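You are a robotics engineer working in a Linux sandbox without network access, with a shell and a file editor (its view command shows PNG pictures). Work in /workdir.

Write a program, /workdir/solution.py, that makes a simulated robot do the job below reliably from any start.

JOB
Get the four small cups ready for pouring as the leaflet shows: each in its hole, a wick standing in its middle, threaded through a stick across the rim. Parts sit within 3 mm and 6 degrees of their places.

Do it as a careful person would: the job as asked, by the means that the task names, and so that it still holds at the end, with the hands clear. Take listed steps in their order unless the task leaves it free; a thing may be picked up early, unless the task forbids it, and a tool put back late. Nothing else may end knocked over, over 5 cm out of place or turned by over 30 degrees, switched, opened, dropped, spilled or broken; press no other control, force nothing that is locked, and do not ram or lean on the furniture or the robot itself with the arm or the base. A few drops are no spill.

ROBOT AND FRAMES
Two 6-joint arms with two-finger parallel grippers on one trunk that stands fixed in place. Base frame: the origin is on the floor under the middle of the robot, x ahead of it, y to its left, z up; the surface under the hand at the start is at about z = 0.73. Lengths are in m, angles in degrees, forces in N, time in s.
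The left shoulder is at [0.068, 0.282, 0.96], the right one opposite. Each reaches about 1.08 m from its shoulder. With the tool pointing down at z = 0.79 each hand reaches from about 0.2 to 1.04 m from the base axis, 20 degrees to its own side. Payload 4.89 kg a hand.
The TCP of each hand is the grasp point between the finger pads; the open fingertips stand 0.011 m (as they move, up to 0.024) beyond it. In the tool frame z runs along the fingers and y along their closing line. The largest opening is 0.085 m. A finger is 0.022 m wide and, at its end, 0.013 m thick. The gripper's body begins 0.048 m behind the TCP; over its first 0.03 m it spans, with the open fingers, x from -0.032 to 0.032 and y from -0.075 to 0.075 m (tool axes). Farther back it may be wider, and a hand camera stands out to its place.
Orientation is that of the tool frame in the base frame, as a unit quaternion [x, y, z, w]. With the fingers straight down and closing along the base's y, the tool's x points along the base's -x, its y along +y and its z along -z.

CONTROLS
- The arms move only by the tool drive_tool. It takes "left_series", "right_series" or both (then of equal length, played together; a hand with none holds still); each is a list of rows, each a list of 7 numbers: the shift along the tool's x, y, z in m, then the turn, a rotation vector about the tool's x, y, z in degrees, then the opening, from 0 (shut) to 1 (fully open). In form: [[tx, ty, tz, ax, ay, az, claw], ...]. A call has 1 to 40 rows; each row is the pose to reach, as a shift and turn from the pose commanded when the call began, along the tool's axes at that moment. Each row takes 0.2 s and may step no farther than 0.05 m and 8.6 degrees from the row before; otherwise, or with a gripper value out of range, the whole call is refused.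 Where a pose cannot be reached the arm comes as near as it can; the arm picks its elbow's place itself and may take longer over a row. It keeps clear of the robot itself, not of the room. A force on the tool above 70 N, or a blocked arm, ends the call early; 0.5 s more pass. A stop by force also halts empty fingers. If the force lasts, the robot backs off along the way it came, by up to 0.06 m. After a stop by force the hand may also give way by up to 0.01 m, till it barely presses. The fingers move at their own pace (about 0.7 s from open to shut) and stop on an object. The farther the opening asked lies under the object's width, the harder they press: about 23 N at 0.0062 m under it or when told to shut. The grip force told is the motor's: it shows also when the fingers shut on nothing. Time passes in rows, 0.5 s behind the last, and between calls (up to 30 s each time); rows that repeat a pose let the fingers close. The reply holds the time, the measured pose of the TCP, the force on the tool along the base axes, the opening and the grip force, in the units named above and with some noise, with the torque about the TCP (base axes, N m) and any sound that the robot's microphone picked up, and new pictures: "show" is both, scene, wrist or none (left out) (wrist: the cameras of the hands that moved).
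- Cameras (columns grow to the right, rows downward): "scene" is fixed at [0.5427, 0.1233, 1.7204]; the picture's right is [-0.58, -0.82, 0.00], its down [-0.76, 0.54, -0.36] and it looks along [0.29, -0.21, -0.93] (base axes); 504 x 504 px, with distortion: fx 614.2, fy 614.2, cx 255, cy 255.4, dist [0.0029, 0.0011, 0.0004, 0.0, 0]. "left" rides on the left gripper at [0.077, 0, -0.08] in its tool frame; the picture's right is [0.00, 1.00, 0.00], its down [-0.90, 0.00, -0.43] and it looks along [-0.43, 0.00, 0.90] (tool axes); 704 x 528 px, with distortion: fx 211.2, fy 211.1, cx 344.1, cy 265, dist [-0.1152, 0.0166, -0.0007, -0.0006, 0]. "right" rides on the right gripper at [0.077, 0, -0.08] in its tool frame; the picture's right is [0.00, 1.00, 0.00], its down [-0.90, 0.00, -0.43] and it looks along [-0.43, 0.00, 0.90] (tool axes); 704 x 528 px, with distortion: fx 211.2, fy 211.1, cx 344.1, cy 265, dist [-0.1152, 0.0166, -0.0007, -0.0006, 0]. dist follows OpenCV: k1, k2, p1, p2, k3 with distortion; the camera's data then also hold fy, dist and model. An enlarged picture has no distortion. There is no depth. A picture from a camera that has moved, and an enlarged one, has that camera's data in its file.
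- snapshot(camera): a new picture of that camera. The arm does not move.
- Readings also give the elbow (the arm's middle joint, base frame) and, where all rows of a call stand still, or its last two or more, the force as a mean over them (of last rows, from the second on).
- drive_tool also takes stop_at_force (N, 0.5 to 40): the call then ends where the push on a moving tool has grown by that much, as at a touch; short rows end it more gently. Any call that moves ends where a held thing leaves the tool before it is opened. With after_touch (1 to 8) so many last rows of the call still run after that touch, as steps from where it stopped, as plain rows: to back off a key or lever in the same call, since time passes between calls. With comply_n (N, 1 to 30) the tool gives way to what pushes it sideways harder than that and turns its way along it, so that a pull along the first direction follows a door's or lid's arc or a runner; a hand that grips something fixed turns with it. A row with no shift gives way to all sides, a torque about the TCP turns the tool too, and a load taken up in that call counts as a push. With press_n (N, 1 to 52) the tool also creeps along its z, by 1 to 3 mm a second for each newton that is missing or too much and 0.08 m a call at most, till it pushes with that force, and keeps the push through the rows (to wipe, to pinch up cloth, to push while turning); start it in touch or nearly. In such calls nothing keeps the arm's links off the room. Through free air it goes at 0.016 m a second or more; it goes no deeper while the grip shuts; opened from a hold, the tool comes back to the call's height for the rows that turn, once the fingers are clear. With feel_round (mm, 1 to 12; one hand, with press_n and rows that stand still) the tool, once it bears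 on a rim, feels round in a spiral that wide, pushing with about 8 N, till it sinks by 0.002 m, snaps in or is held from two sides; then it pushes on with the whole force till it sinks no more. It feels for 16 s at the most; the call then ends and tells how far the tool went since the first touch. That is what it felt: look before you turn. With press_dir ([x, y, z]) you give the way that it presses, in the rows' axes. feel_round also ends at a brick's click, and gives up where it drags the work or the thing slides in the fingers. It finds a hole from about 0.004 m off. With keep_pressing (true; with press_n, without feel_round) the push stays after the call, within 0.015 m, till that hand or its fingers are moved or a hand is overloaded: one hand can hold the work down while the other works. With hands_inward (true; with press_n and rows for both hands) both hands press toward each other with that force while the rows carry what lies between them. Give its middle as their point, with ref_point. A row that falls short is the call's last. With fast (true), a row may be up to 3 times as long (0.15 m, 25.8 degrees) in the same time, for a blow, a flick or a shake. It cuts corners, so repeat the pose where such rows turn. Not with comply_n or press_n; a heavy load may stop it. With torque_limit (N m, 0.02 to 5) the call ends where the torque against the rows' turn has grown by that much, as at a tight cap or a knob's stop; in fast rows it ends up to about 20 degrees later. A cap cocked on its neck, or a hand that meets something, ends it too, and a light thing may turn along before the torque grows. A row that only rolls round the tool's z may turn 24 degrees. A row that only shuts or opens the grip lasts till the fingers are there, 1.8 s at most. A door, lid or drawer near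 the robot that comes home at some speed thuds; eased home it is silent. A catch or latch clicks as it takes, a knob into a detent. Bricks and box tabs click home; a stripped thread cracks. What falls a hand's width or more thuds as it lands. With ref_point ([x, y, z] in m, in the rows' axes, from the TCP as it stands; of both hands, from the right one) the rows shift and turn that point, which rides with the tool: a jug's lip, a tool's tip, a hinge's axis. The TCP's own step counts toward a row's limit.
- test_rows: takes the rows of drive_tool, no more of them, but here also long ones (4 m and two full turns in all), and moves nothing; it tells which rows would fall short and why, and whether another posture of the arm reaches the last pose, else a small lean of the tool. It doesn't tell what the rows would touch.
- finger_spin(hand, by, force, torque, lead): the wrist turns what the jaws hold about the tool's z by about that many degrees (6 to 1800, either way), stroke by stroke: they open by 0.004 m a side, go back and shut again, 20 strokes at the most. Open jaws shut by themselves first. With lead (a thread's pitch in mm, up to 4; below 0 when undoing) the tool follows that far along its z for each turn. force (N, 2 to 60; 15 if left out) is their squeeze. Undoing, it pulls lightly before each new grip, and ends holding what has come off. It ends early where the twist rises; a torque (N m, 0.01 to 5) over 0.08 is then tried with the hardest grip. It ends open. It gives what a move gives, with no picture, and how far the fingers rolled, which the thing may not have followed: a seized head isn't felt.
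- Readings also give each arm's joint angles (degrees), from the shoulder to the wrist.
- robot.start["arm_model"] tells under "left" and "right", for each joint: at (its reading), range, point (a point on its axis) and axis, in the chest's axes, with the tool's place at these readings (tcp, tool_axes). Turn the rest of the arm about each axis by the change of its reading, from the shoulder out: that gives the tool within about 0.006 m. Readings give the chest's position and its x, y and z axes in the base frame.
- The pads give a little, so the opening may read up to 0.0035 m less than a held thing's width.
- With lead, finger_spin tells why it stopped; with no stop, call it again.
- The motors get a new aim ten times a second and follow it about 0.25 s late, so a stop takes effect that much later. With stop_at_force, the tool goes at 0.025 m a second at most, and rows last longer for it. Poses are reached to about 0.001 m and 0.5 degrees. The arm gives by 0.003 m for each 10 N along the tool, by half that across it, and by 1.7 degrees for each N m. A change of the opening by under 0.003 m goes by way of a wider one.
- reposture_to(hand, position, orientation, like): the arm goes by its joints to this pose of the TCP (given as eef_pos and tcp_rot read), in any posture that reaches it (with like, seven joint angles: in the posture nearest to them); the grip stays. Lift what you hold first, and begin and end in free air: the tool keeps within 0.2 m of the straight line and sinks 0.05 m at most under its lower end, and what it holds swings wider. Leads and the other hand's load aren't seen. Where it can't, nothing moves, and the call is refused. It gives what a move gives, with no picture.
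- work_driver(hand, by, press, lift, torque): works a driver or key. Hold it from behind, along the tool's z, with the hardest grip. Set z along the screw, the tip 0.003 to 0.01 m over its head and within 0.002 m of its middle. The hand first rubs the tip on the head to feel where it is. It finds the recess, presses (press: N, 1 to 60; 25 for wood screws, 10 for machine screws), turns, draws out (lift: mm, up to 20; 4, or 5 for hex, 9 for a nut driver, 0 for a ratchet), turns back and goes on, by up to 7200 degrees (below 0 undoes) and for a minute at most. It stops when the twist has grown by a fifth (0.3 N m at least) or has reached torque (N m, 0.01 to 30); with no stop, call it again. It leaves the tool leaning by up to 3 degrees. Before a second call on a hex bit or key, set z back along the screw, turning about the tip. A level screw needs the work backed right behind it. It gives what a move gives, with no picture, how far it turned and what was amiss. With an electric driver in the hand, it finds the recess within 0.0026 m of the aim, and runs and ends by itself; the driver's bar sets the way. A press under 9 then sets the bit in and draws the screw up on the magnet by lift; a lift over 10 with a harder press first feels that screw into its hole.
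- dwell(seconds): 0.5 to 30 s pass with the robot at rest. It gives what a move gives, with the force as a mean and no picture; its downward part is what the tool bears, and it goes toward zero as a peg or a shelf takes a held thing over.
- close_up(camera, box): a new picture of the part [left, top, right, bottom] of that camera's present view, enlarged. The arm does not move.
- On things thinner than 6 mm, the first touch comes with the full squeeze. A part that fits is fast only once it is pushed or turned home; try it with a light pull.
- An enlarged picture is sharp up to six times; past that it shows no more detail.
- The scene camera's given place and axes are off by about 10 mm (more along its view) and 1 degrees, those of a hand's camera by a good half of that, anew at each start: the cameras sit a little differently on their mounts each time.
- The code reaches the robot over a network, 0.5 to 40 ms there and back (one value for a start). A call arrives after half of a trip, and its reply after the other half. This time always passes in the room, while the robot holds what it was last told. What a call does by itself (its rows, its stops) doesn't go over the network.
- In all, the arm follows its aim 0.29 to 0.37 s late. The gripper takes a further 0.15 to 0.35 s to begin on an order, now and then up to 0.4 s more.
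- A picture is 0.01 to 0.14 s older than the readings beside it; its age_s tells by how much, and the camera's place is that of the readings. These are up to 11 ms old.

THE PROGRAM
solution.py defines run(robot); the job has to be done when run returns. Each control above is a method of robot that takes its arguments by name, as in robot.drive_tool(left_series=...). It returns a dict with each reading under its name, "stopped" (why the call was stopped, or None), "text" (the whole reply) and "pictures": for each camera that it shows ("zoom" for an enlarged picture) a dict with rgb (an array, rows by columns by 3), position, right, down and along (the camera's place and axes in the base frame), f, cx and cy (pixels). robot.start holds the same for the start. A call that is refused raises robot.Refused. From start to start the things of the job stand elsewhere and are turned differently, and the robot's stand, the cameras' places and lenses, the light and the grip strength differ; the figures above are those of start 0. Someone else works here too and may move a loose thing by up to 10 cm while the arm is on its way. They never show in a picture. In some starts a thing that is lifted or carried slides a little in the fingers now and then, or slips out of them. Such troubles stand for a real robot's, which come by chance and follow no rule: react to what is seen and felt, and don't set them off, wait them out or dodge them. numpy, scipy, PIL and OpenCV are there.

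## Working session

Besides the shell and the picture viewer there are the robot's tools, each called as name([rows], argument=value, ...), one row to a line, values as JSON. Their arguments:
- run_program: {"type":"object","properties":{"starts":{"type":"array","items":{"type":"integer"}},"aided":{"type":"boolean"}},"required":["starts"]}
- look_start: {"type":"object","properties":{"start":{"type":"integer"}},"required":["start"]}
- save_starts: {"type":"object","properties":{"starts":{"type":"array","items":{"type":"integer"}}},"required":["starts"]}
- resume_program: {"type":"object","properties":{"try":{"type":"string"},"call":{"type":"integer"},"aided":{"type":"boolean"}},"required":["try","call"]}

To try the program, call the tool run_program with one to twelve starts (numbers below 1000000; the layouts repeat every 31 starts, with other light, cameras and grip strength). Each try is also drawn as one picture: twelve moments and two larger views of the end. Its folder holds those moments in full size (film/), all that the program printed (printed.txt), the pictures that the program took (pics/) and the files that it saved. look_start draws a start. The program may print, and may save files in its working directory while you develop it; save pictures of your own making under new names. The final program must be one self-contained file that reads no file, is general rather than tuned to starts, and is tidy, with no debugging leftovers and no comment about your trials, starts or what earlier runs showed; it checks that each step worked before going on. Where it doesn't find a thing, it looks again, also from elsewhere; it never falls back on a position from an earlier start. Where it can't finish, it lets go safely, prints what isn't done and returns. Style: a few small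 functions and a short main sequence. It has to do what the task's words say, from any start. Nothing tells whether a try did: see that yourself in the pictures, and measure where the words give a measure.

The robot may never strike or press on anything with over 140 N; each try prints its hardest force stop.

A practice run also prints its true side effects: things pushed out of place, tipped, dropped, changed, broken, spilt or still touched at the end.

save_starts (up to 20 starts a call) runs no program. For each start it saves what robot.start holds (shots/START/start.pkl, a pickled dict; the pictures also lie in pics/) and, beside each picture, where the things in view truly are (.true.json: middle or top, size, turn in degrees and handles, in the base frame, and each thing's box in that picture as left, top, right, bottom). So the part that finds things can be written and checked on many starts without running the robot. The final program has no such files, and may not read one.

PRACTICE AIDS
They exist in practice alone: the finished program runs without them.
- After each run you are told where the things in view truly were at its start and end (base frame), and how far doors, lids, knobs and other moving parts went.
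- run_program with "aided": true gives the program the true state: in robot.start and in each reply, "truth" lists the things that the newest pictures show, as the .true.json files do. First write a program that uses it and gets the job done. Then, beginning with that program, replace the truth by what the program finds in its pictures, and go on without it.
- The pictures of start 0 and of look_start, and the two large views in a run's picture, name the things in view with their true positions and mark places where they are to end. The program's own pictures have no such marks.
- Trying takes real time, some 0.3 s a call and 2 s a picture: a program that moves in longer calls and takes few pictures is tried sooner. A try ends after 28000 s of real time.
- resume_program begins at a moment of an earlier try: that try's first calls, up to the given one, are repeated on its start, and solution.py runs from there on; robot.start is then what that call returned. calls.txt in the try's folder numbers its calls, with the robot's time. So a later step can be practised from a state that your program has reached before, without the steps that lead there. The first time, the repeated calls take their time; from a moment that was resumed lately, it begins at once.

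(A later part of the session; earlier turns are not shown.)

```bash
cd /workdir; cat > tab.py <<'E'
import json,sys
for i in range(40):
    T={}
    for c in ['scene','left','right']:
        for t in json.load(open(f'shots/{i}/pics/000_{c}.true.json'))['things']:
            T[(t['name'],tuple(t['centre']))]=t
    print('==',i)
    for n,s in [('polka dot cup holder','H'),('small paper cup','C'),('drilled craft stick','S'),('long wick','W')]:
        L=sorted([t for t in T.values() if t['name']==n],key=lambda t:-t['centre'][1])
        print(' ',s,' | '.join('%.3f %.3f %.3f y%d t%d'%(*t['centre'],t['yaw'],t['tilt']) for t in L))
    o=[t for t in T.values() if t['name'] not in('polka dot cup holder','small paper cup','drilled craft stick','long wick')]
    if o: print(o)
E
python3 tab.py
```

```text
== 0
  H 0.787 -0.005 0.753 y-90 t0
  C 0.895 0.120 0.770 y40 t0 | 0.895 0.037 0.770 y120 t0 | 0.895 -0.046 0.770 y0 t0 | 0.895 -0.129 0.770 y80 t0
  S 0.958 -0.215 0.738 y-39 t9 | 0.999 -0.315 0.732 y-118 t0 | 0.803 -0.332 0.736 y0 t33 | 0.705 -0.357 0.732 y101 t0
  W 0.770 0.245 0.784 y0 t0 | 0.856 0.245 0.784 y0 t0 | 0.813 0.197 0.784 y0 t0 | 0.899 0.197 0.784 y0 t0
== 1
  H 0.737 -0.055 0.753 y-90 t0
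  C 0.845 0.070 0.770 y40 t0 | 0.845 -0.013 0.770 y120 t0 | 0.929 -0.094 0.761 y177 t0 | 0.920 -0.242 0.761 y-103 t0
  S 0.809 -0.310 0.752 y-90 t0 | 0.658 -0.361 0.737 y-116 t11 | 0.934 -0.380 0.732 y-133 t0 | 0.769 -0.389 0.732 y178 t0
  W 0.720 0.195 0.784 y0 t0 | 0.806 0.195 0.784 y0 t0 | 0.763 0.147 0.784 y0 t0 | 0.849 0.147 0.784 y0 t0
[{'name': 'cup board', 'centre': [0.785, -0.07, 0.74], 'size': [0.61, 0.21, 0.021], 'yaw': -90.0, 'tilt': 0, 'foot_top_z': [0.73, 0.751], 'box': [317, 279, 565, 353]}]
== 2
  H 0.737 -0.005 0.753 y-90 t0
  C 0.845 0.120 0.770 y40 t0 | 0.841 0.014 0.770 y144 t0 | 0.930 -0.136 0.761 y0 t0 | 0.947 -0.276 0.761 y113 t0
  S 0.635 -0.249 0.732 y-85 t0 | 0.761 -0.260 0.752 y-90 t0 | 0.857 -0.260 0.752 y-90 t0 | 0.756 -0.353 0.736 y-36 t8
  W 0.720 0.245 0.784 y0 t0 | 0.806 0.245 0.784 y0 t0 | 0.763 0.197 0.784 y0 t0 | 0.849 0.197 0.784 y0 t0
[{'name': 'cup board', 'centre': [0.785, -0.02, 0.74], 'size': [0.61, 0.21, 0.021], 'yaw': -90.0, 'tilt': 0, 'foot_top_z': [0.73, 0.751], 'box': [368, 240, 622, 327]}]
== 3
  H 0.737 -0.105 0.753 y-90 t0
  C 0.845 0.020 0.770 y40 t0 | 0.845 -0.063 0.770 y120 t0 | 0.845 -0.146 0.770 y0 t0 | 0.918 -0.235 0.761 y23 t0
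  S 0.839 -0.273 0.740 y-94 t0 | 0.654 -0.399 0.737 y47 t8 | 0.929 -0.437 0.732 y78 t0 | 0.730 -0.456 0.737 y-70 t7
  W 0.720 0.145 0.784 y0 t0 | 0.806 0.145 0.784 y0 t0 | 0.763 0.097 0.784 y0 t0 | 0.849 0.097 0.784 y0 t0
[{'name': 'cup board', 'centre': [0.785, -0.12, 0.74], 'size': [0.61, 0.21, 0.021], 'yaw': -90.0, 'tilt': 0, 'foot_top_z': [0.73, 0.751], 'box': [313, 256, 583, 338]}]
== 4
  H 0.787 -0.005 0.753 y-90 t0
  C 0.895 0.120 0.770 y40 t0 | 0.895 0.037 0.770 y120 t0 | 0.895 -0.047 0.770 y0 t0 | 0.895 -0.130 0.770 y80 t0
  S 0.942 -0.208 0.740 y-179 t10 | 0.724 -0.245 0.739 y-113 t17 | 0.946 -0.321 0.737 y89 t37 | 0.784 -0.330 0.739 y-138 t12
  W 0.770 0.245 0.784 y0 t0 | 0.856 0.245 0.784 y0 t0 | 0.813 0.197 0.784 y0 t0 | 0.899 0.197 0.784 y0 t0
[{'name': 'cup board', 'centre': [0.835, -0.02, 0.74], 'size': [0.61, 0.21, 0.021], 'yaw': -90.0, 'tilt': 0, 'foot_top_z': [0.73, 0.751], 'box': [305, 275, 565, 350]}]
== 5
  H 0.737 -0.055 0.753 y-90 t0
  C 0.845 0.070 0.770 y40 t0 | 0.845 -0.013 0.770 y120 t0 | 0.916 -0.107 0.761 y1 t0 | 0.944 -0.355 0.761 y-123 t0
  S 0.896 -0.182 0.739 y158 t10 | 0.790 -0.368 0.740 y160 t0 | 0.869 -0.392 0.738 y-90 t8 | 0.668 -0.427 0.732 y-49 t0
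  W 0.720 0.195 0.784 y0 t0 | 0.806 0.195 0.784 y0 t0 | 0.763 0.147 0.784 y0 t0 | 0.849 0.147 0.784 y0 t0
[{'name': 'cup board', 'centre': [0.785, -0.07, 0.74], 'size': [0.61, 0.21, 0.021], 'yaw': -90.0, 'tilt': 0, 'foot_top_z': [0.73, 0.751], 'box': [304, 229, 607, 328]}]
== 6
  H 0.737 -0.105 0.753 y-90 t0
  C 0.845 0.020 0.770 y40 t0 | 0.886 -0.069 0.770 y10 t0 | 0.845 -0.146 0.770 y0 t0 | 0.888 -0.242 0.770 y-17 t0
  S 0.685 -0.347 0.740 y81 t0 | 0.713 -0.360 0.752 y-90 t0 | 0.950 -0.360 0.732 y-130 t0 | 0.859 -0.438 0.739 y66 t9
  W 0.720 0.145 0.784 y0 t0 | 0.806 0.145 0.784 y0 t0 | 0.763 0.097 0.784 y0 t0 | 0.849 0.097 0.784 y0 t0
[{'name': 'cup board', 'centre': [0.785, -0.12, 0.74], 'size': [0.61, 0.21, 0.021], 'yaw': -90.0, 'tilt': 0, 'foot_top_z': [0.73, 0.751], 'box': [320, 206, 614, 308]}]
== 7
  H 0.737 -0.005 0.753 y-90 t0
  C 0.845 0.119 0.770 y40 t0 | 0.845 0.036 0.770 y120 t0 | 0.845 -0.047 0.770 y0 t0 | 0.923 -0.142 0.761 y-113 t0
  S 0.895 -0.245 0.739 y48 t12 | 0.693 -0.258 0.740 y-17 t0 | 0.917 -0.279 0.732 y-106 t0 | 0.679 -0.308 0.740 y175 t10
  W 0.720 0.245 0.784 y0 t0 | 0.806 0.245 0.784 y0 t0 | 0.763 0.197 0.784 y0 t0 | 0.849 0.197 0.784 y0 t0
[{'name': 'cup board', 'centre': [0.785, -0.02, 0.74], 'size': [0.61, 0.21, 0.021], 'yaw': -90.0, 'tilt': 0, 'foot_top_z': [0.73, 0.751], 'box': [289, 225, 565, 314]}]
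== 8
  H 0.737 -0.005 0.753 y-90 t0
  C 0.845 0.120 0.770 y40 t0 | 0.845 0.037 0.770 y120 t0 | 0.845 -0.046 0.770 y0 t0 | 0.888 -0.148 0.770 y72 t0
  S 0.857 -0.260 0.752 y-90 t0 | 0.898 -0.263 0.738 y-107 t18 | 0.666 -0.280 0.736 y79 t17 | 0.889 -0.331 0.738 y-10 t24
  W 0.720 0.245 0.784 y0 t0 | 0.806 0.245 0.784 y0 t0 | 0.763 0.197 0.784 y0 t0 | 0.849 0.197 0.784 y0 t0
[{'name': 'cup board', 'centre': [0.785, -0.02, 0.74], 'size': [0.61, 0.21, 0.021], 'yaw': -90.0, 'tilt': 0, 'foot_top_z': [0.73, 0.751], 'box': [358, 217, 653, 320]}]
== 9
  H 0.737 0.045 0.753 y-90 t0
  C 0.845 0.170 0.770 y40 t0 | 0.845 0.087 0.770 y120 t0 | 0.931 0.016 0.761 y93 t0 | 0.858 -0.146 0.770 y14 t0
  S 0.935 -0.169 0.732 y69 t0 | 0.906 -0.290 0.737 y116 t12 | 0.853 -0.297 0.737 y-45 t9 | 0.699 -0.306 0.737 y-79 t6
  W 0.720 0.295 0.784 y0 t0 | 0.806 0.295 0.784 y0 t0 | 0.763 0.247 0.784 y0 t0 | 0.849 0.247 0.784 y0 t0
[{'name': 'cup board', 'centre': [0.785, 0.03, 0.74], 'size': [0.61, 0.21, 0.021], 'yaw': -90.0, 'tilt': 0, 'foot_top_z': [0.73, 0.751], 'box': [336, 222, 631, 322]}]
== 10
  H 0.737 -0.005 0.753 y-90 t0
  C 0.845 0.120 0.770 y40 t0 | 0.845 0.037 0.770 y120 t0 | 0.845 -0.046 0.770 y0 t0 | 0.845 -0.129 0.770 y80 t0
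  S 0.920 -0.166 0.732 y-77 t0 | 0.893 -0.262 0.740 y153 t11 | 0.664 -0.339 0.732 y92 t0 | 0.750 -0.341 0.737 y160 t13
  W 0.720 0.245 0.784 y0 t0 | 0.806 0.245 0.784 y0 t0 | 0.763 0.197 0.784 y0 t0 | 0.849 0.197 0.784 y0 t0
[{'name': 'cup board', 'centre': [0.785, -0.02, 0.74], 'size': [0.61, 0.21, 0.021], 'yaw': -90.0, 'tilt': 0, 'foot_top_z': [0.73, 0.751], 'box': [308, 282, 577, 364]}]
== 11
  H 0.787 -0.105 0.753 y-90 t0
  C 0.895 0.020 0.770 y40 t0 | 0.895 -0.063 0.770 y120 t0 | 0.895 -0.146 0.770 y0 t0 | 0.895 -0.229 0.770 y80 t0
  S 0.958 -0.250 0.732 y-85 t0 | 0.711 -0.371 0.737 y49 t9 | 0.999 -0.391 0.732 y-169 t0 | 0.711 -0.437 0.732 y-104 t0
  W 0.770 0.145 0.784 y0 t0 | 0.856 0.145 0.784 y0 t0 | 0.813 0.097 0.784 y0 t0 | 0.899 0.097 0.784 y0 t0
[{'name': 'cup board', 'centre': [0.835, -0.12, 0.74], 'size': [0.61, 0.21, 0.021], 'yaw': -90.0, 'tilt': 0, 'foot_top_z': [0.73, 0.751], 'box': [314, 263, 574, 341]}]
== 12
  H 0.737 0.045 0.753 y-90 t0
  C 0.831 0.189 0.770 y11 t0 | 0.904 0.072 0.767 y-106 t20 | 0.922 -0.010 0.761 y-1 t0 | 0.845 -0.079 0.770 y80 t0
  S 0.881 -0.193 0.740 y-167 t0 | 0.791 -0.292 0.737 y-27 t11 | 0.684 -0.299 0.732 y10 t0 | 0.885 -0.300 0.737 y-56 t8
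  W 0.720 0.295 0.784 y0 t0 | 0.806 0.295 0.784 y0 t0 | 0.763 0.247 0.784 y0 t0 | 0.849 0.247 0.784 y0 t0
== 13
  H 0.737 0.045 0.753 y-90 t0
  C 0.845 0.169 0.770 y40 t0 | 0.845 0.086 0.770 y120 t0 | 0.845 0.003 0.770 y0 t0 | 0.857 -0.092 0.770 y-179 t0
  S 0.923 -0.084 0.732 y-93 t0 | 0.907 -0.210 0.738 y22 t8 | 0.677 -0.286 0.732 y-38 t0 | 0.925 -0.326 0.732 y71 t0
  W 0.720 0.295 0.784 y0 t0 | 0.806 0.295 0.784 y0 t0 | 0.763 0.247 0.784 y0 t0 | 0.849 0.247 0.784 y0 t0
[{'name': 'cup board', 'centre': [0.785, 0.03, 0.74], 'size': [0.61, 0.21, 0.021], 'yaw': -90.0, 'tilt': 0, 'foot_top_z': [0.73, 0.751], 'box': [315, 264, 592, 347]}]
== 14
  H 0.787 -0.055 0.753 y-90 t0
  C 0.895 0.070 0.770 y40 t0 | 0.956 -0.019 0.766 y78 t18 | 0.895 -0.096 0.770 y0 t0 | 0.954 -0.231 0.767 y86 t20
  S 0.952 -0.308 0.739 y19 t9 | 0.859 -0.310 0.752 y-90 t0 | 0.915 -0.369 0.740 y-7 t0 | 0.741 -0.397 0.737 y-137 t9
  W 0.770 0.195 0.784 y0 t0 | 0.856 0.195 0.784 y0 t0 | 0.813 0.147 0.784 y0 t0 | 0.899 0.147 0.784 y0 t0
[{'name': 'cup board', 'centre': [0.835, -0.07, 0.74], 'size': [0.61, 0.21, 0.021], 'yaw': -90.0, 'tilt': 0, 'foot_top_z': [0.73, 0.751], 'box': [281, 287, 536, 357]}]
== 15
  H 0.737 -0.105 0.753 y-90 t0
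  C 0.845 0.020 0.770 y40 t0 | 0.884 -0.087 0.770 y106 t0 | 0.838 -0.197 0.770 y-166 t0 | 0.929 -0.202 0.761 y-89 t0
  S 0.669 -0.396 0.738 y-57 t12 | 0.939 -0.406 0.732 y120 t0 | 0.900 -0.442 0.737 y-27 t11 | 0.849 -0.449 0.732 y-17 t0
  W 0.720 0.145 0.784 y0 t0 | 0.806 0.145 0.784 y0 t0 | 0.763 0.097 0.784 y0 t0 | 0.849 0.097 0.784 y0 t0
[{'name': 'cup board', 'centre': [0.785, -0.12, 0.74], 'size': [0.61, 0.21, 0.021], 'yaw': -90.0, 'tilt': 0, 'foot_top_z': [0.73, 0.751], 'box': [326, 210, 595, 304]}]
== 16
  H 0.737 -0.005 0.753 y-90 t0
  C 0.845 0.120 0.770 y40 t0 | 0.845 0.037 0.770 y120 t0 | 0.845 -0.046 0.770 y0 t0 | 0.877 -0.178 0.770 y49 t0
  S 0.713 -0.260 0.752 y-90 t0 | 0.668 -0.271 0.738 y126 t11 | 0.948 -0.331 0.732 y-74 t0 | 0.650 -0.342 0.737 y-147 t6
  W 0.720 0.245 0.784 y0 t0 | 0.806 0.245 0.784 y0 t0 | 0.763 0.197 0.784 y0 t0 | 0.849 0.197 0.784 y0 t0
[{'name': 'cup board', 'centre': [0.785, -0.02, 0.74], 'size': [0.61, 0.21, 0.021], 'yaw': -90.0, 'tilt': 0, 'foot_top_z': [0.73, 0.751], 'box': [295, 266, 591, 352]}]
== 17
  H 0.787 -0.055 0.753 y-90 t0
  C 0.877 0.063 0.770 y-5 t0 | 0.974 -0.063 0.756 y-68 t83 | 0.895 -0.096 0.770 y0 t0 | 0.939 -0.196 0.770 y-146 t0
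  S 0.811 -0.310 0.752 y-90 t0 | 0.762 -0.358 0.740 y-24 t0 | 0.984 -0.382 0.732 y71 t0 | 0.909 -0.407 0.737 y-112 t7
  W 0.770 0.195 0.784 y0 t0 | 0.856 0.195 0.784 y0 t0 | 0.813 0.147 0.784 y0 t0 | 0.899 0.147 0.784 y0 t0
[{'name': 'cup board', 'centre': [0.835, -0.07, 0.74], 'size': [0.61, 0.21, 0.021], 'yaw': -90.0, 'tilt': 0, 'foot_top_z': [0.73, 0.751], 'box': [296, 276, 543, 347]}]
== 18
  H 0.737 -0.055 0.753 y-90 t0
  C 0.849 0.045 0.770 y105 t0 | 0.845 -0.096 0.770 y0 t0 | 0.933 -0.101 0.761 y90 t0 | 0.845 -0.179 0.770 y80 t0
  S 0.888 -0.271 0.740 y-22 t0 | 0.710 -0.325 0.742 y-1 t10 | 0.709 -0.370 0.740 y-45 t0 | 0.847 -0.426 0.732 y5 t0
  W 0.720 0.195 0.784 y0 t0 | 0.806 0.195 0.784 y0 t0 | 0.763 0.147 0.784 y0 t0 | 0.849 0.147 0.784 y0 t0
[{'name': 'cup board', 'centre': [0.785, -0.07, 0.74], 'size': [0.61, 0.21, 0.021], 'yaw': -90.0, 'tilt': 0, 'foot_top_z': [0.73, 0.751], 'box': [308, 207, 599, 308]}]
== 19
  H 0.737 -0.055 0.753 y-90 t0
  C 0.845 0.070 0.770 y40 t0 | 0.845 -0.013 0.770 y120 t0 | 0.845 -0.096 0.770 y0 t0 | 0.908 -0.223 0.766 y66 t16
  S 0.898 -0.303 0.739 y-176 t9 | 0.747 -0.309 0.740 y-178 t0 | 0.885 -0.374 0.740 y25 t0 | 0.669 -0.422 0.732 y155 t0
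  W 0.720 0.195 0.784 y0 t0 | 0.806 0.195 0.784 y0 t0 | 0.763 0.147 0.784 y0 t0 | 0.849 0.147 0.784 y0 t0
[{'name': 'cup board', 'centre': [0.785, -0.07, 0.74], 'size': [0.61, 0.21, 0.021], 'yaw': -90.0, 'tilt': 0, 'foot_top_z': [0.73, 0.751], 'box': [296, 202, 610, 309]}]
== 20
  H 0.787 -0.105 0.753 y-90 t0
  C 0.895 0.020 0.770 y40 t0 | 0.895 -0.063 0.770 y120 t0 | 0.895 -0.146 0.770 y0 t0 | 0.935 -0.245 0.770 y155 t0
  S 0.828 -0.356 0.740 y-177 t0 | 0.970 -0.369 0.737 y154 t7 | 0.918 -0.422 0.740 y61 t0 | 0.777 -0.470 0.732 y54 t0
  W 0.770 0.145 0.784 y0 t0 | 0.856 0.145 0.784 y0 t0 | 0.813 0.097 0.784 y0 t0 | 0.899 0.097 0.784 y0 t0
[{'name': 'cup board', 'centre': [0.835, -0.12, 0.74], 'size': [0.61, 0.21, 0.021], 'yaw': -90.0, 'tilt': 0, 'foot_top_z': [0.73, 0.751], 'box': [331, 238, 596, 326]}]
== 21
  H 0.737 -0.005 0.753 y-90 t0
  C 0.845 0.120 0.770 y40 t0 | 0.845 0.037 0.770 y120 t0 | 0.885 -0.067 0.770 y-21 t0 | 0.855 -0.164 0.770 y148 t0
  S 0.713 -0.260 0.752 y-90 t0 | 0.947 -0.314 0.732 y22 t0 | 0.740 -0.343 0.737 y-141 t10 | 0.814 -0.348 0.737 y112 t7
  W 0.720 0.245 0.784 y0 t0 | 0.806 0.245 0.784 y0 t0 | 0.763 0.197 0.784 y0 t0 | 0.849 0.197 0.784 y0 t0
[{'name': 'cup board', 'centre': [0.785, -0.02, 0.74], 'size': [0.61, 0.21, 0.021], 'yaw': -90.0, 'tilt': 0, 'foot_top_z': [0.73, 0.751], 'box': [291, 249, 553, 331]}]
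== 22
  H 0.737 -0.005 0.753 y-90 t0
  C 0.845 0.120 0.770 y40 t0 | 0.845 0.037 0.770 y120 t0 | 0.845 -0.046 0.770 y0 t0 | 0.845 -0.129 0.770 y80 t0
  S 0.927 -0.177 0.732 y-95 t0 | 0.672 -0.240 0.739 y162 t9 | 0.913 -0.340 0.737 y-22 t13 | 0.789 -0.351 0.737 y78 t7
  W 0.720 0.245 0.784 y0 t0 | 0.806 0.245 0.784 y0 t0 | 0.763 0.197 0.784 y0 t0 | 0.849 0.197 0.784 y0 t0
== 23
  H 0.737 -0.055 0.753 y-90 t0
  C 0.831 0.091 0.770 y80 t0 | 0.845 -0.013 0.770 y120 t0 | 0.845 -0.096 0.770 y0 t0 | 0.858 -0.204 0.770 y-26 t0
  S 0.692 -0.317 0.740 y-147 t0 | 0.927 -0.318 0.737 y-161 t6 | 0.936 -0.399 0.732 y-157 t0 | 0.786 -0.416 0.732 y19 t0
  W 0.720 0.195 0.784 y0 t0 | 0.806 0.195 0.784 y0 t0 | 0.763 0.147 0.784 y0 t0 | 0.849 0.147 0.784 y0 t0
== 24
  H 0.737 -0.055 0.753 y-90 t0
  C 0.845 0.069 0.770 y40 t0 | 0.845 -0.014 0.770 y120 t0 | 0.845 -0.097 0.770 y0 t0 | 0.880 -0.187 0.770 y34 t0
  S 0.906 -0.277 0.738 y38 t9 | 0.809 -0.310 0.752 y-90 t0 | 0.692 -0.374 0.740 y25 t0 | 0.946 -0.377 0.732 y141 t0
  W 0.720 0.195 0.784 y0 t0 | 0.806 0.195 0.784 y0 t0 | 0.763 0.147 0.784 y0 t0 | 0.849 0.147 0.784 y0 t0
[{'name': 'cup board', 'centre': [0.785, -0.07, 0.74], 'size': [0.61, 0.21, 0.021], 'yaw': -90.0, 'tilt': 0, 'foot_top_z': [0.73, 0.751], 'box': [330, 249, 565, 323]}]
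== 25
  H 0.737 -0.105 0.753 y-90 t0
  C 0.845 0.020 0.770 y40 t0 | 0.845 -0.063 0.770 y120 t0 | 0.845 -0.146 0.770 y0 t0 | 0.845 -0.229 0.770 y80 t0
  S 0.922 -0.191 0.732 y-81 t0 | 0.894 -0.352 0.740 y174 t10 | 0.652 -0.419 0.737 y179 t7 | 0.896 -0.472 0.732 y125 t0
  W 0.720 0.145 0.784 y0 t0 | 0.806 0.145 0.784 y0 t0 | 0.763 0.097 0.784 y0 t0 | 0.849 0.097 0.784 y0 t0
[{'name': 'cup board', 'centre': [0.785, -0.12, 0.74], 'size': [0.61, 0.21, 0.021], 'yaw': -90.0, 'tilt': 0, 'foot_top_z': [0.73, 0.751], 'box': [336, 228, 599, 319]}]
== 26
  H 0.737 0.045 0.753 y-90 t0
  C 0.845 0.170 0.770 y40 t0 | 0.929 0.034 0.761 y-95 t0 | 0.845 0.004 0.770 y0 t0 | 0.845 -0.079 0.770 y80 t0
  S 0.846 -0.153 0.740 y14 t0 | 0.674 -0.229 0.739 y-60 t14 | 0.995 -0.244 0.732 y135 t0 | 0.708 -0.285 0.732 y-1 t0
  W 0.720 0.295 0.784 y0 t0 | 0.806 0.295 0.784 y0 t0 | 0.763 0.247 0.784 y0 t0 | 0.849 0.247 0.784 y0 t0
[{'name': 'cup board', 'centre': [0.785, 0.03, 0.74], 'size': [0.61, 0.21, 0.021], 'yaw': -90.0, 'tilt': 0, 'foot_top_z': [0.73, 0.751], 'box': [310, 232, 562, 313]}]
== 27
  H 0.737 -0.005 0.753 y-90 t0
  C 0.845 0.120 0.770 y40 t0 | 0.845 0.037 0.770 y120 t0 | 0.913 -0.074 0.766 y149 t14 | 0.925 -0.177 0.761 y168 t0
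  S 0.654 -0.211 0.737 y-37 t8 | 0.686 -0.306 0.740 y152 t0 | 0.874 -0.342 0.738 y-38 t10 | 0.734 -0.351 0.737 y59 t7
  W 0.720 0.245 0.784 y0 t0 | 0.806 0.245 0.784 y0 t0 | 0.763 0.197 0.784 y0 t0 | 0.849 0.197 0.784 y0 t0
[{'name': 'cup board', 'centre': [0.785, -0.02, 0.74], 'size': [0.61, 0.21, 0.021], 'yaw': -90.0, 'tilt': 0, 'foot_top_z': [0.73, 0.751], 'box': [302, 265, 551, 339]}]
== 28
  H 0.737 -0.055 0.753 y-90 t0
  C 0.845 0.070 0.770 y40 t0 | 0.845 -0.013 0.770 y120 t0 | 0.845 -0.096 0.770 y0 t0 | 0.916 -0.185 0.765 y163 t12
  S 0.905 -0.305 0.738 y-56 t11 | 0.697 -0.358 0.740 y168 t0 | 0.859 -0.402 0.737 y70 t7 | 0.772 -0.403 0.737 y112 t7
  W 0.720 0.195 0.784 y0 t0 | 0.806 0.195 0.784 y0 t0 | 0.763 0.147 0.784 y0 t0 | 0.849 0.147 0.784 y0 t0
[{'name': 'cup board', 'centre': [0.785, -0.07, 0.74], 'size': [0.61, 0.21, 0.021], 'yaw': -90.0, 'tilt': 0, 'foot_top_z': [0.73, 0.751], 'box': [269, 284, 538, 358]}]
== 29
  H 0.737 -0.105 0.753 y-90 t0
  C 0.845 0.020 0.770 y40 t0 | 0.845 -0.063 0.770 y120 t0 | 0.845 -0.146 0.770 y0 t0 | 0.908 -0.238 0.766 y-116 t17
  S 0.864 -0.361 0.740 y177 t0 | 0.684 -0.374 0.740 y-152 t0 | 0.921 -0.414 0.736 y128 t8 | 0.873 -0.459 0.736 y52 t32
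  W 0.720 0.145 0.784 y0 t0 | 0.806 0.145 0.784 y0 t0 | 0.763 0.097 0.784 y0 t0 | 0.849 0.097 0.784 y0 t0
== 30
  H 0.787 0.045 0.753 y-90 t0
  C 0.895 0.170 0.770 y40 t0 | 0.895 0.087 0.770 y120 t0 | 0.895 0.004 0.770 y0 t0 | 0.895 -0.079 0.770 y80 t0
  S 0.792 -0.157 0.740 y164 t0 | 0.969 -0.235 0.737 y-139 t8 | 0.707 -0.250 0.736 y-111 t11 | 0.823 -0.290 0.738 y122 t9
  W 0.770 0.295 0.784 y0 t0 | 0.856 0.295 0.784 y0 t0 | 0.813 0.247 0.784 y0 t0 | 0.899 0.247 0.784 y0 t0
[{'name': 'cup board', 'centre': [0.835, 0.03, 0.74], 'size': [0.61, 0.21, 0.021], 'yaw': -90.0, 'tilt': 0, 'foot_top_z': [0.73, 0.751], 'box': [331, 265, 557, 334]}]
== 31
  H 0.787 -0.005 0.753 y-90 t0
  C 0.895 0.120 0.770 y40 t0 | 0.895 0.037 0.770 y120 t0 | 0.895 -0.046 0.770 y0 t0 | 0.895 -0.129 0.770 y80 t0
  S 0.958 -0.215 0.738 y-39 t9 | 0.999 -0.315 0.732 y-118 t0 | 0.803 -0.332 0.736 y0 t33 | 0.705 -0.357 0.732 y101 t0
  W 0.770 0.245 0.784 y0 t0 | 0.856 0.245 0.784 y0 t0 | 0.813 0.197 0.784 y0 t0 | 0.899 0.197 0.784 y0 t0
[{'name': 'cup board', 'centre': [0.835, -0.02, 0.74], 'size': [0.61, 0.21, 0.021], 'yaw': -90.0, 'tilt': 0, 'foot_top_z': [0.73, 0.751], 'box': [296, 265, 562, 343]}]
== 32
  H 0.737 -0.055 0.753 y-90 t0
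  C 0.845 0.070 0.770 y40 t0 | 0.845 -0.013 0.770 y120 t0 | 0.929 -0.094 0.761 y177 t0 | 0.920 -0.242 0.761 y-103 t0
  S 0.809 -0.310 0.752 y-90 t0 | 0.658 -0.361 0.737 y-116 t11 | 0.934 -0.380 0.732 y-133 t0 | 0.769 -0.389 0.732 y178 t0
  W 0.720 0.195 0.784 y0 t0 | 0.806 0.195 0.784 y0 t0 | 0.763 0.147 0.784 y0 t0 | 0.849 0.147 0.784 y0 t0
[{'name': 'cup board', 'centre': [0.785, -0.07, 0.74], 'size': [0.61, 0.21, 0.021], 'yaw': -90.0, 'tilt': 0, 'foot_top_z': [0.73, 0.751], 'box': [292, 277, 546, 351]}]
== 33
  H 0.737 -0.005 0.753 y-90 t0
  C 0.845 0.120 0.770 y40 t0 | 0.841 0.014 0.770 y144 t0 | 0.930 -0.136 0.761 y0 t0 | 0.947 -0.276 0.761 y113 t0
  S 0.635 -0.249 0.732 y-85 t0 | 0.761 -0.260 0.752 y-90 t0 | 0.857 -0.260 0.752 y-90 t0 | 0.756 -0.353 0.736 y-36 t8
  W 0.720 0.245 0.784 y0 t0 | 0.806 0.245 0.784 y0 t0 | 0.763 0.197 0.784 y0 t0 | 0.849 0.197 0.784 y0 t0
[{'name': 'cup board', 'centre': [0.785, -0.02, 0.74], 'size': [0.61, 0.21, 0.021], 'yaw': -90.0, 'tilt': 0, 'foot_top_z': [0.73, 0.751], 'box': [312, 211, 589, 305]}]
== 34
  H 0.737 -0.105 0.753 y-90 t0
  C 0.845 0.020 0.770 y40 t0 | 0.845 -0.063 0.770 y120 t0 | 0.845 -0.146 0.770 y0 t0 | 0.918 -0.235 0.761 y23 t0
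  S 0.839 -0.273 0.740 y-94 t0 | 0.654 -0.399 0.737 y47 t8 | 0.929 -0.437 0.732 y78 t0 | 0.730 -0.456 0.737 y-70 t7
  W 0.720 0.145 0.784 y0 t0 | 0.806 0.145 0.784 y0 t0 | 0.763 0.097 0.784 y0 t0 | 0.849 0.097 0.784 y0 t0
[{'name': 'cup board', 'centre': [0.785, -0.12, 0.74], 'size': [0.61, 0.21, 0.021], 'yaw': -90.0, 'tilt': 0, 'foot_top_z': [0.73, 0.751], 'box': [293, 262, 581, 347]}]
== 35
  H 0.787 -0.005 0.753 y-90 t0
  C 0.895 0.120 0.770 y40 t0 | 0.895 0.037 0.770 y120 t0 | 0.895 -0.047 0.770 y0 t0 | 0.895 -0.130 0.770 y80 t0
  S 0.942 -0.208 0.740 y-179 t10 | 0.724 -0.245 0.739 y-113 t17 | 0.946 -0.321 0.737 y89 t37 | 0.784 -0.330 0.739 y-138 t12
  W 0.770 0.245 0.784 y0 t0 | 0.856 0.245 0.784 y0 t0 | 0.813 0.197 0.784 y0 t0 | 0.899 0.197 0.784 y0 t0
[{'name': 'cup board', 'centre': [0.835, -0.02, 0.74], 'size': [0.61, 0.21, 0.021], 'yaw': -90.0, 'tilt': 0, 'foot_top_z': [0.73, 0.751], 'box': [282, 290, 520, 357]}]
== 36
  H 0.737 -0.055 0.753 y-90 t0
  C 0.845 0.070 0.770 y40 t0 | 0.845 -0.013 0.770 y120 t0 | 0.916 -0.107 0.761 y1 t0 | 0.944 -0.355 0.761 y-123 t0
  S 0.896 -0.182 0.739 y158 t10 | 0.790 -0.368 0.740 y160 t0 | 0.869 -0.392 0.738 y-90 t8 | 0.668 -0.427 0.732 y-49 t0
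  W 0.720 0.195 0.784 y0 t0 | 0.806 0.195 0.784 y0 t0 | 0.763 0.147 0.784 y0 t0 | 0.849 0.147 0.784 y0 t0
[{'name': 'cup board', 'centre': [0.785, -0.07, 0.74], 'size': [0.61, 0.21, 0.021], 'yaw': -90.0, 'tilt': 0, 'foot_top_z': [0.73, 0.751], 'box': [357, 212, 607, 301]}]
== 37
  H 0.737 -0.105 0.753 y-90 t0
  C 0.845 0.020 0.770 y40 t0 | 0.886 -0.069 0.770 y10 t0 | 0.845 -0.146 0.770 y0 t0 | 0.888 -0.242 0.770 y-17 t0
  S 0.685 -0.347 0.740 y81 t0 | 0.713 -0.360 0.752 y-90 t0 | 0.950 -0.360 0.732 y-130 t0 | 0.859 -0.438 0.739 y66 t9
  W 0.720 0.145 0.784 y0 t0 | 0.806 0.145 0.784 y0 t0 | 0.763 0.097 0.784 y0 t0 | 0.849 0.097 0.784 y0 t0
[{'name': 'cup board', 'centre': [0.785, -0.12, 0.74], 'size': [0.61, 0.21, 0.021], 'yaw': -90.0, 'tilt': 0, 'foot_top_z': [0.73, 0.751], 'box': [356, 225, 659, 328]}]
== 38
  H 0.737 -0.005 0.753 y-90 t0
  C 0.845 0.119 0.770 y40 t0 | 0.845 0.036 0.770 y120 t0 | 0.845 -0.047 0.770 y0 t0 | 0.923 -0.142 0.761 y-113 t0
  S 0.895 -0.245 0.739 y48 t12 | 0.693 -0.258 0.740 y-17 t0 | 0.917 -0.279 0.732 y-106 t0 | 0.679 -0.308 0.740 y175 t10
  W 0.720 0.245 0.784 y0 t0 | 0.806 0.245 0.784 y0 t0 | 0.763 0.197 0.784 y0 t0 | 0.849 0.197 0.784 y0 t0
== 39
  H 
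  C 0.845 0.120 0.770 y40 t0 | 0.845 0.037 0.770 y120 t0 | 0.845 -0.046 0.770 y0 t0 | 0.888 -0.148 0.770 y72 t0
  S 0.857 -0.260 0.752 y-90 t0 | 0.898 -0.263 0.738 y-107 t18 | 0.666 -0.280 0.736 y79 t17 | 0.889 -0.331 0.738 y-10 t24
  W 0.720 0.245 0.784 y0 t0 | 0.806 0.245 0.784 y0 t0 | 0.763 0.197 0.784 y0 t0 | 0.849 0.197 0.784 y0 t0
```

```bash
cd /workdir; python3 -c "
import pickle,cv2,numpy as np
ims=[pickle.load(open(f'shots/{i}/start.pkl','rb'))['pictures']['scene']['rgb'] for i in range(40)]
for k in [18,24,30]:
    s=ims[k:k+6]
    while len(s)<6: s.append(s[0]*0)
    cv2.imwrite(f'v/sc{k}.png',np.vstack([np.hstack(s[:3]),np.hstack(s[3:])])[:,:,::-1])
"
```

```text
(no output)
```

View /workdir/v/sc18.png

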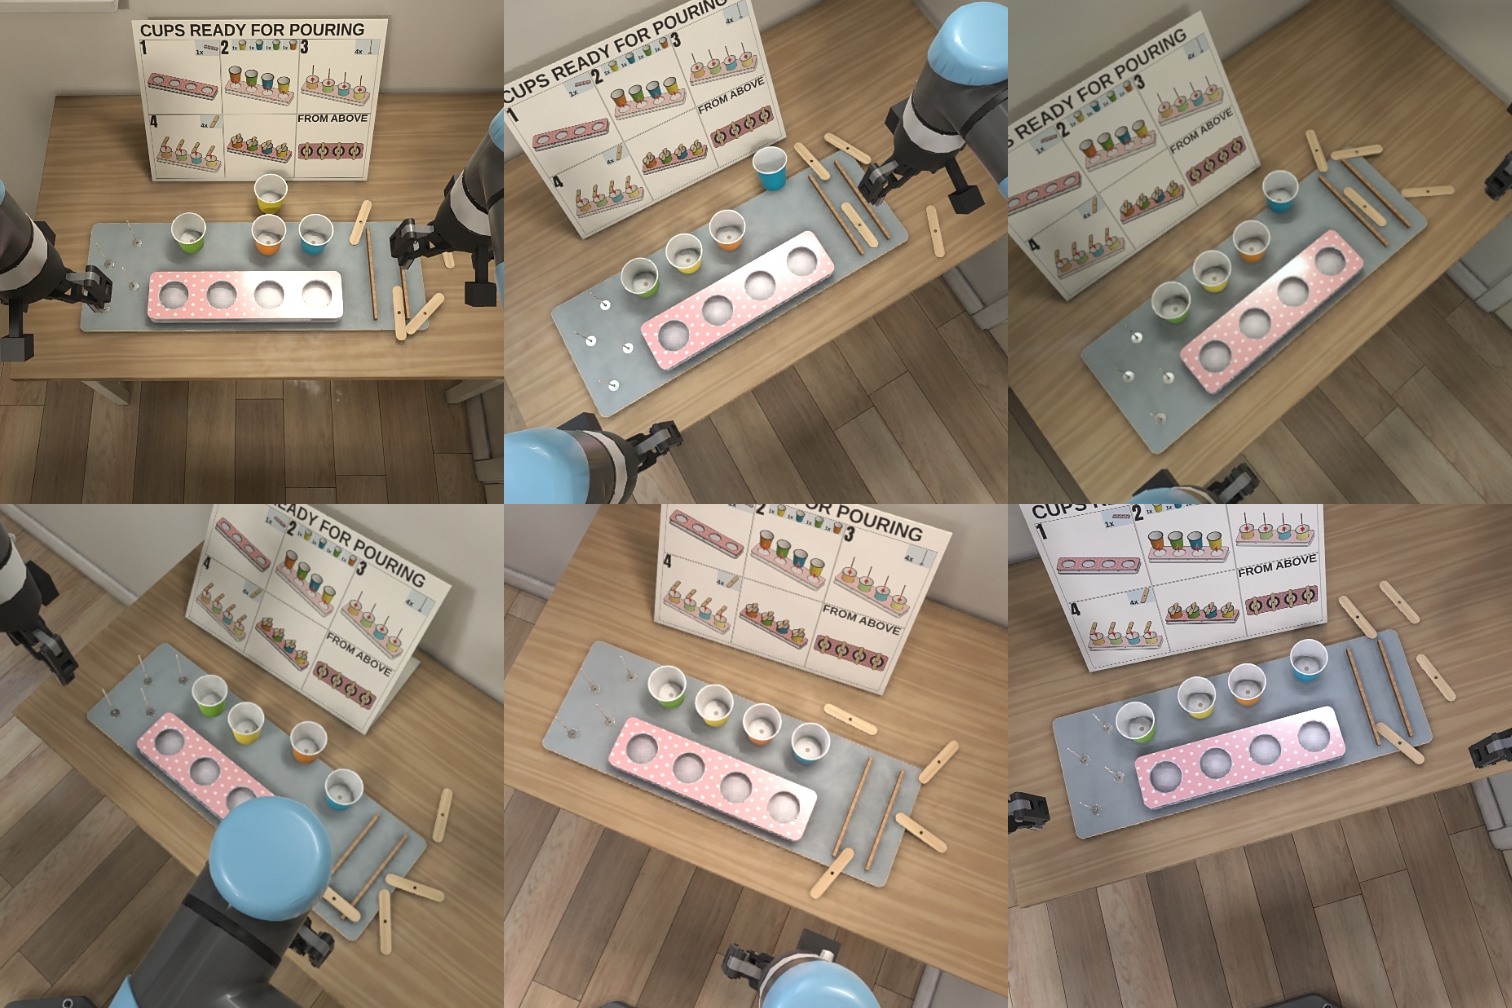

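View /workdir/v/sc24.png

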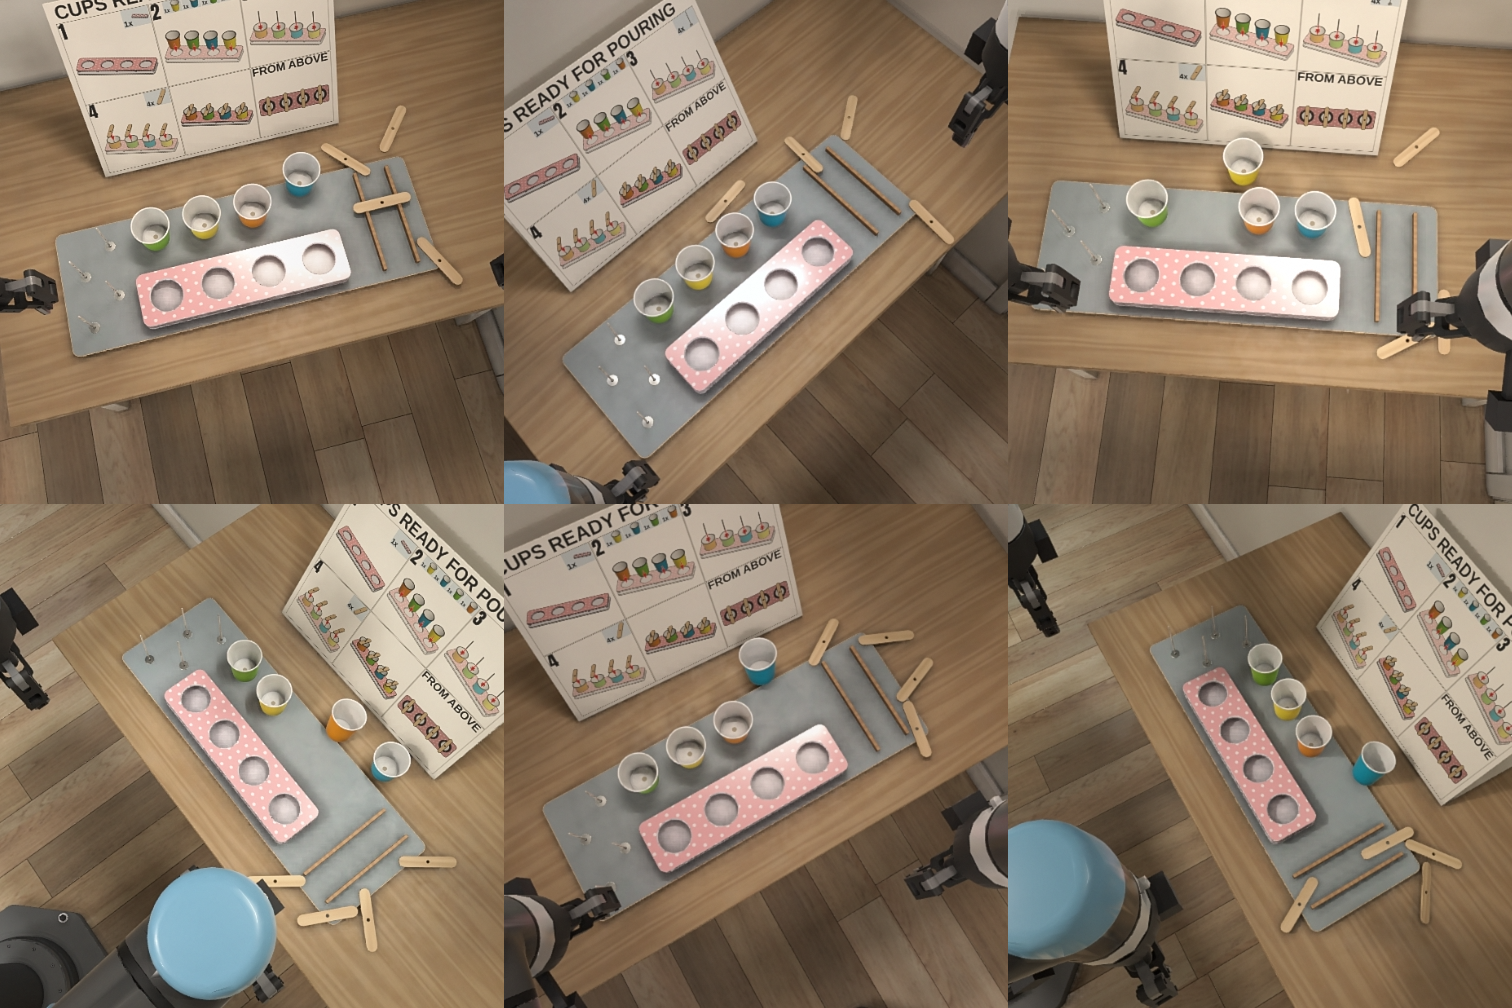

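```bash
cd /workdir; cat > base.py <<'E'
import numpy as np, pickle, os
from scipy.spatial.transform import Rotation as Rot
DOWN=Rot.from_quat([0,1,0,0])
def down(yaw=0,pitch=0,roll=0):
    return Rot.from_euler('z',yaw,degrees=True)*DOWN*Rot.from_euler('yx',[pitch,roll],degrees=True)
class Arm:
    def __init__(s,robot,side):
        s.robot=robot;s.side=side
        s.last=robot.start
        s.p=np.array(robot.start[side+'_eef_pos']);s.R=Rot.from_quat(robot.start[side+'_tcp_rot']);s.claw=min(1,robot.start[side+'_width']/0.085)
    def read(s,k): return np.array(s.last[s.side+'_'+k])
    def move(s,p=None,R=None,claw=None,step=0.04,turn=8,hold=0,**kw):
        p=s.p if p is None else np.array(p,float);R=s.R if R is None else R;claw=s.claw if claw is None else claw
        d=s.R.inv().apply(p-s.p);rv=(s.R.inv()*R).as_rotvec(degrees=True)
        n=int(max(1,np.ceil(np.linalg.norm(d)/step),np.ceil(np.linalg.norm(rv)/turn)))
        rows=[[*map(float,d*i/n),*map(float,rv*i/n),float(claw)] for i in range(1,n+1)]
        rows+=[rows[-1]]*hold
        s.last=s.robot.drive_tool(**{s.side+'_series':rows},**kw)
        s.p=p;s.R=R;s.claw=claw
        if s.last['stopped']:
            print('STOPPED',s.last['stopped'])
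            s.p=s.read('eef_pos');s.R=Rot.from_quat(s.read('tcp_rot'))
        print(s.side,'t',s.last['clock'],'err',np.round((s.read('eef_pos')-p)*1000,1),np.round((Rot.from_quat(s.read('tcp_rot'))*R.inv()).as_rotvec(degrees=True),2),'w',s.read('width'),s.read('gripper_force'),'F',s.read('wrist_force'))
        return s.last
E
cat > explore.py <<'E'
def run(robot):
    print(os.getcwd(),os.listdir('.'),os.path.exists('/workdir/base.py'))
    print([ (t['name'],t['centre']) for t in robot.start.get('truth',[])][:3] if isinstance(robot.start.get('truth'),list) else robot.start.get('truth'))
    r=robot.close_up(camera='scene',box=[120,10,400,190]); print(r['text']); print({k:(v if k!='rgb' else v.shape) for k,v in r['pictures']['zoom'].items()})
    robot.close_up(camera='scene',box=[290,105,385,185])
    robot.close_up(camera='scene',box=[215,105,305,185])
    robot.close_up(camera='scene',box=[215,35,305,115])
    R=Arm(robot,'right');L=Arm(robot,'left')
    r=R.move([0.76,-0.1,0.90],down(0),show='wrist');print(r['text'])
    r=robot.close_up(camera='right',box=[250,180,450,330]);print({k:(v if k!='rgb' else v.shape) for k,v in r['pictures']['zoom'].items()})
    R.move([0.845,-0.096,0.85],show='wrist')
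    robot.close_up(camera='right',box=[285,230,403,348])
    R.move([0.80,-0.33,0.86],show='wrist')
    R.move([0.71,-0.37,0.80],claw=0.4,show='wrist')
    robot.close_up(camera='right',box=[285,230,403,348])
    R.move([0.71,-0.37,0.90],claw=0,show='wrist',hold=3)
    L.move([0.72,0.195,0.88],down(0),claw=0.3,show='wrist')
    robot.close_up(camera='left',box=[260,150,440,350])
    L.move([0.62,0.195,0.95],show='wrist')
E
cat base.py explore.py > solution.py
```

```text
(no output)
```

run_program(starts=[18], aided=true)

```text
start 18: the program ran to its end; ended at 15 s after 15 calls; force stops 0; side effects: none; picture: runs/004_start18/film.png
truly, at the start (base frame, m): small paper cup middle [0.845, -0.096, 0.77], turned 0.0 degrees; long wick middle [0.72, 0.195, 0.784], turned 0.0 degrees; drilled craft stick middle [0.71, -0.325, 0.742], turned -1.0 degrees; small paper cup middle [0.849, 0.045, 0.77], turned 105.0 degrees; long wick middle [0.763, 0.147, 0.784], turned 0.0 degrees; drilled craft stick middle [0.888, -0.271, 0.74], turned -22.0 degrees; small paper cup middle [0.845, -0.179, 0.77], turned 80.0 degrees; long wick middle [0.806, 0.195, 0.784], turned 0.0 degrees; drilled craft stick middle [0.709, -0.37, 0.74], turned -45.0 degrees; small paper cup middle [0.933, -0.101, 0.761], turned 90.0 degrees; long wick middle [0.849, 0.147, 0.784], turned 0.0 degrees; drilled craft stick middle [0.847, -0.426, 0.732], turned 5.0 degrees; polka dot cup holder middle [0.737, -0.055, 0.753], turned -90.0 degrees; cup board middle [0.785, -0.07, 0.74], turned -90.0 degrees
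truly, at the end (base frame, m): small paper cup middle [0.845, -0.096, 0.77], turned 0.0 degrees; long wick middle [0.72, 0.195, 0.784], turned 0.0 degrees; drilled craft stick middle [0.71, -0.325, 0.742], turned -1.0 degrees; small paper cup middle [0.849, 0.045, 0.77], turned 105.0 degrees; long wick middle [0.763, 0.147, 0.784], turned 0.0 degrees; drilled craft stick middle [0.888, -0.271, 0.74], turned -22.0 degrees; small paper cup middle [0.845, -0.179, 0.77], turned 80.0 degrees; long wick middle [0.806, 0.195, 0.784], turned 0.0 degrees; drilled craft stick middle [0.709, -0.37, 0.74], turned -45.0 degrees; small paper cup middle [0.933, -0.101, 0.761], turned 90.0 degrees; long wick middle [0.849, 0.147, 0.784], turned 0.0 degrees; drilled craft stick middle [0.847, -0.426, 0.732], turned 5.0 degrees; polka dot cup holder middle [0.737, -0.055, 0.753], turned -90.0 degrees; cup board middle [0.785, -0.07, 0.74], turned -90.0 degrees
/workdir/runs/004_start18 ['.link', 'solution.py', 'printed.txt', 'pics'] True
[('small paper cup', [0.845, -0.096, 0.77]), ('long wick', [0.72, 0.195, 0.784]), ('drilled craft stick', [0.71, -0.325, 0.742])]
1.80 times; it has an f, cx and cy of its own
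{'position': array([ 0.4272, -0.0745,  1.6772]), 'right': array([-0.0044, -1.    ,  0.    ]), 'down': array([-0.9259,  0.004 , -0.3778]), 'along': array([ 0.3778, -0.0016, -0.9259]), 'f': 1010.2, 'cx': 243.0, 'cy': 463.4, 'age_s': 0.032, 'rgb': (504, 504, 3)}
right t 3.2 err [ 0.3 -0.4  0.5] [0. 0. 0.] w 0.0853 0.1 F [ 0.  -0.1  0.6]
clock: 3.2
left_eef_pos: [0.6378, 0.1699, 1.0276]
left_tcp_rot: [0.0, 1.0, 0.0, 0.0]
left_wrist_force: [0.3, -0.3, -0.1]
left_moment: [0.0, 0.0, 0.01]
left_width: 0.0852
left_gripper_force: 0.1
left_joint angles: [11.1, 18.4, 0.0, 85.4, 103.8, 90.0, 11.1]
left_elbow: [0.189, 0.3847, 1.3624]
right_eef_pos: [0.7603, -0.1004, 0.9005]
right_tcp_rot: [0.0, 1.0, 0.0, 0.0]
right_wrist_force: [0.0, -0.1, 0.6]
right_moment: [-0.02, 0.02, 0.0]
right_width: 0.0853
right_gripper_force: 0.1
right_joint angles: [14.5, 42.7, 0.0, 66.7, 109.4, 90.0, 14.5]
right_elbow: [0.3365, -0.3405, 1.2712]
right joints allow a turn about the tool's z of: [160.0, -190.0]
chest position: [0.0001, -0.0001, 0.9601]
chest axes: [[1.0, 0.0, 0.0], [0.0, 1.0, 0.0], [0.0, 0.0, 1.0]]
{'position': array([ 0.6834, -0.1008,  0.9802]), 'right': array([ 8.e-04,  1.e+00, -4.e-04]), 'down': array([ 9.028e-01, -5.000e-04,  4.301e-01]), 'along': array([ 4.301e-01, -7.000e-04, -9.028e-01]), 'f': 704.4, 'cx': 329.8, 'cy': 298.1, 'age_s': 0.024, 'rgb': (525, 704, 3)}
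right t 5.5 err [ 0.1 -1.   0.9] [0. 0. 0.] w 0.0853 0.0 F [-0.3 -0.7 -0.3]
right t 7.5 err [ 0.4  0.1 -0.8] [ 0.11 -0.11  0.  ] w 0.0853 0.0 F [1.3 0.1 0.4]
right t 9.4 err [ 0.5  0.4 -0.7] [ 0.11 -0.23  0.11] w 0.0345 0.1 F [-0.2 -0.3  0.3]
right t 11.4 err [2.1 0.3 1. ] [ 0.11 -0.23  0.11] w 0.0 25.5 F [-0.2 -0.2  0.4]
left t 13.2 err [-1.3  0.1  0.8] [0. 0. 0.] w 0.0256 0.0 F [ 0.2 -0.4 -0.4]
left t 14.7 err [-0.5 -0.4  0.8] [ 0.   -0.23  0.  ] w 0.0256 0.1 F [ 0.8 -0.2 -0.1]
```

```bash
cd /workdir; ls runs/004_start18 runs/004_start18/pics; cat runs/004_start18/calls.txt | cut -c1-200; cat > mont.py <<'E'
import sys,cv2,numpy as np
def mont(ims,cols,out,size=None):
    ims=[cv2.imread(i) if isinstance(i,str) else i for i in ims]
    if size:
        ims=[cv2.resize(i,None,fx=size/max(i.shape[:2]),fy=size/max(i.shape[:2]),interpolation=cv2.INTER_AREA) for i in ims]
    h=max(i.shape[0] for i in ims);w=max(i.shape[1] for i in ims)
    rows=-(-len(ims)//cols)
    M=np.zeros((rows*h,cols*w,3),np.uint8)
    for k,i in enumerate(ims):
        if i.ndim==2: i=cv2.cvtColor(i,cv2.COLOR_GRAY2BGR)
        M[k//cols*h:k//cols*h+i.shape[0],k%cols*w:k%cols*w+i.shape[1]]=i
    cv2.imwrite(out,M)
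if __name__=='__main__':
    mont(sys.argv[4:],int(sys.argv[2]),sys.argv[1],int(sys.argv[3]))
E
python3 mont.py v/a.png 2 0 runs/004_start18/pics/00[1-4]*.png
```

```text
runs/004_start18:
calls.txt
film
film.png
pics
printed.txt
solution.py

runs/004_start18/pics:
000_left.json
000_left.png
000_right.json
000_right.png
000_scene.json
000_scene.png
001_zoom.json
001_zoom.png
002_zoom.json
002_zoom.png
003_zoom.json
003_zoom.png
004_zoom.json
004_zoom.png
005_right.json
005_right.png
006_zoom.json
006_zoom.png
007_right.json
007_right.png
009_zoom.json
009_zoom.png
010_right.json
010_right.png
011_right.json
011_right.png
012_zoom.json
012_zoom.png
013_right.json
013_right.png
015_left.json
015_left.png
016_zoom.json
016_zoom.png
017_left.json
017_left.png
1 0.1 s close_up
2 0.1 s close_up
3 0.2 s close_up
4 0.2 s close_up
5 3.2 s drive_tool
6 3.3 s close_up
7 5.5 s drive_tool
8 5.5 s close_up
9 7.5 s drive_tool
10 9.4 s drive_tool
11 9.5 s close_up
12 11.4 s drive_tool
13 13.2 s drive_tool
14 13.2 s close_up
15 14.7 s drive_tool
```

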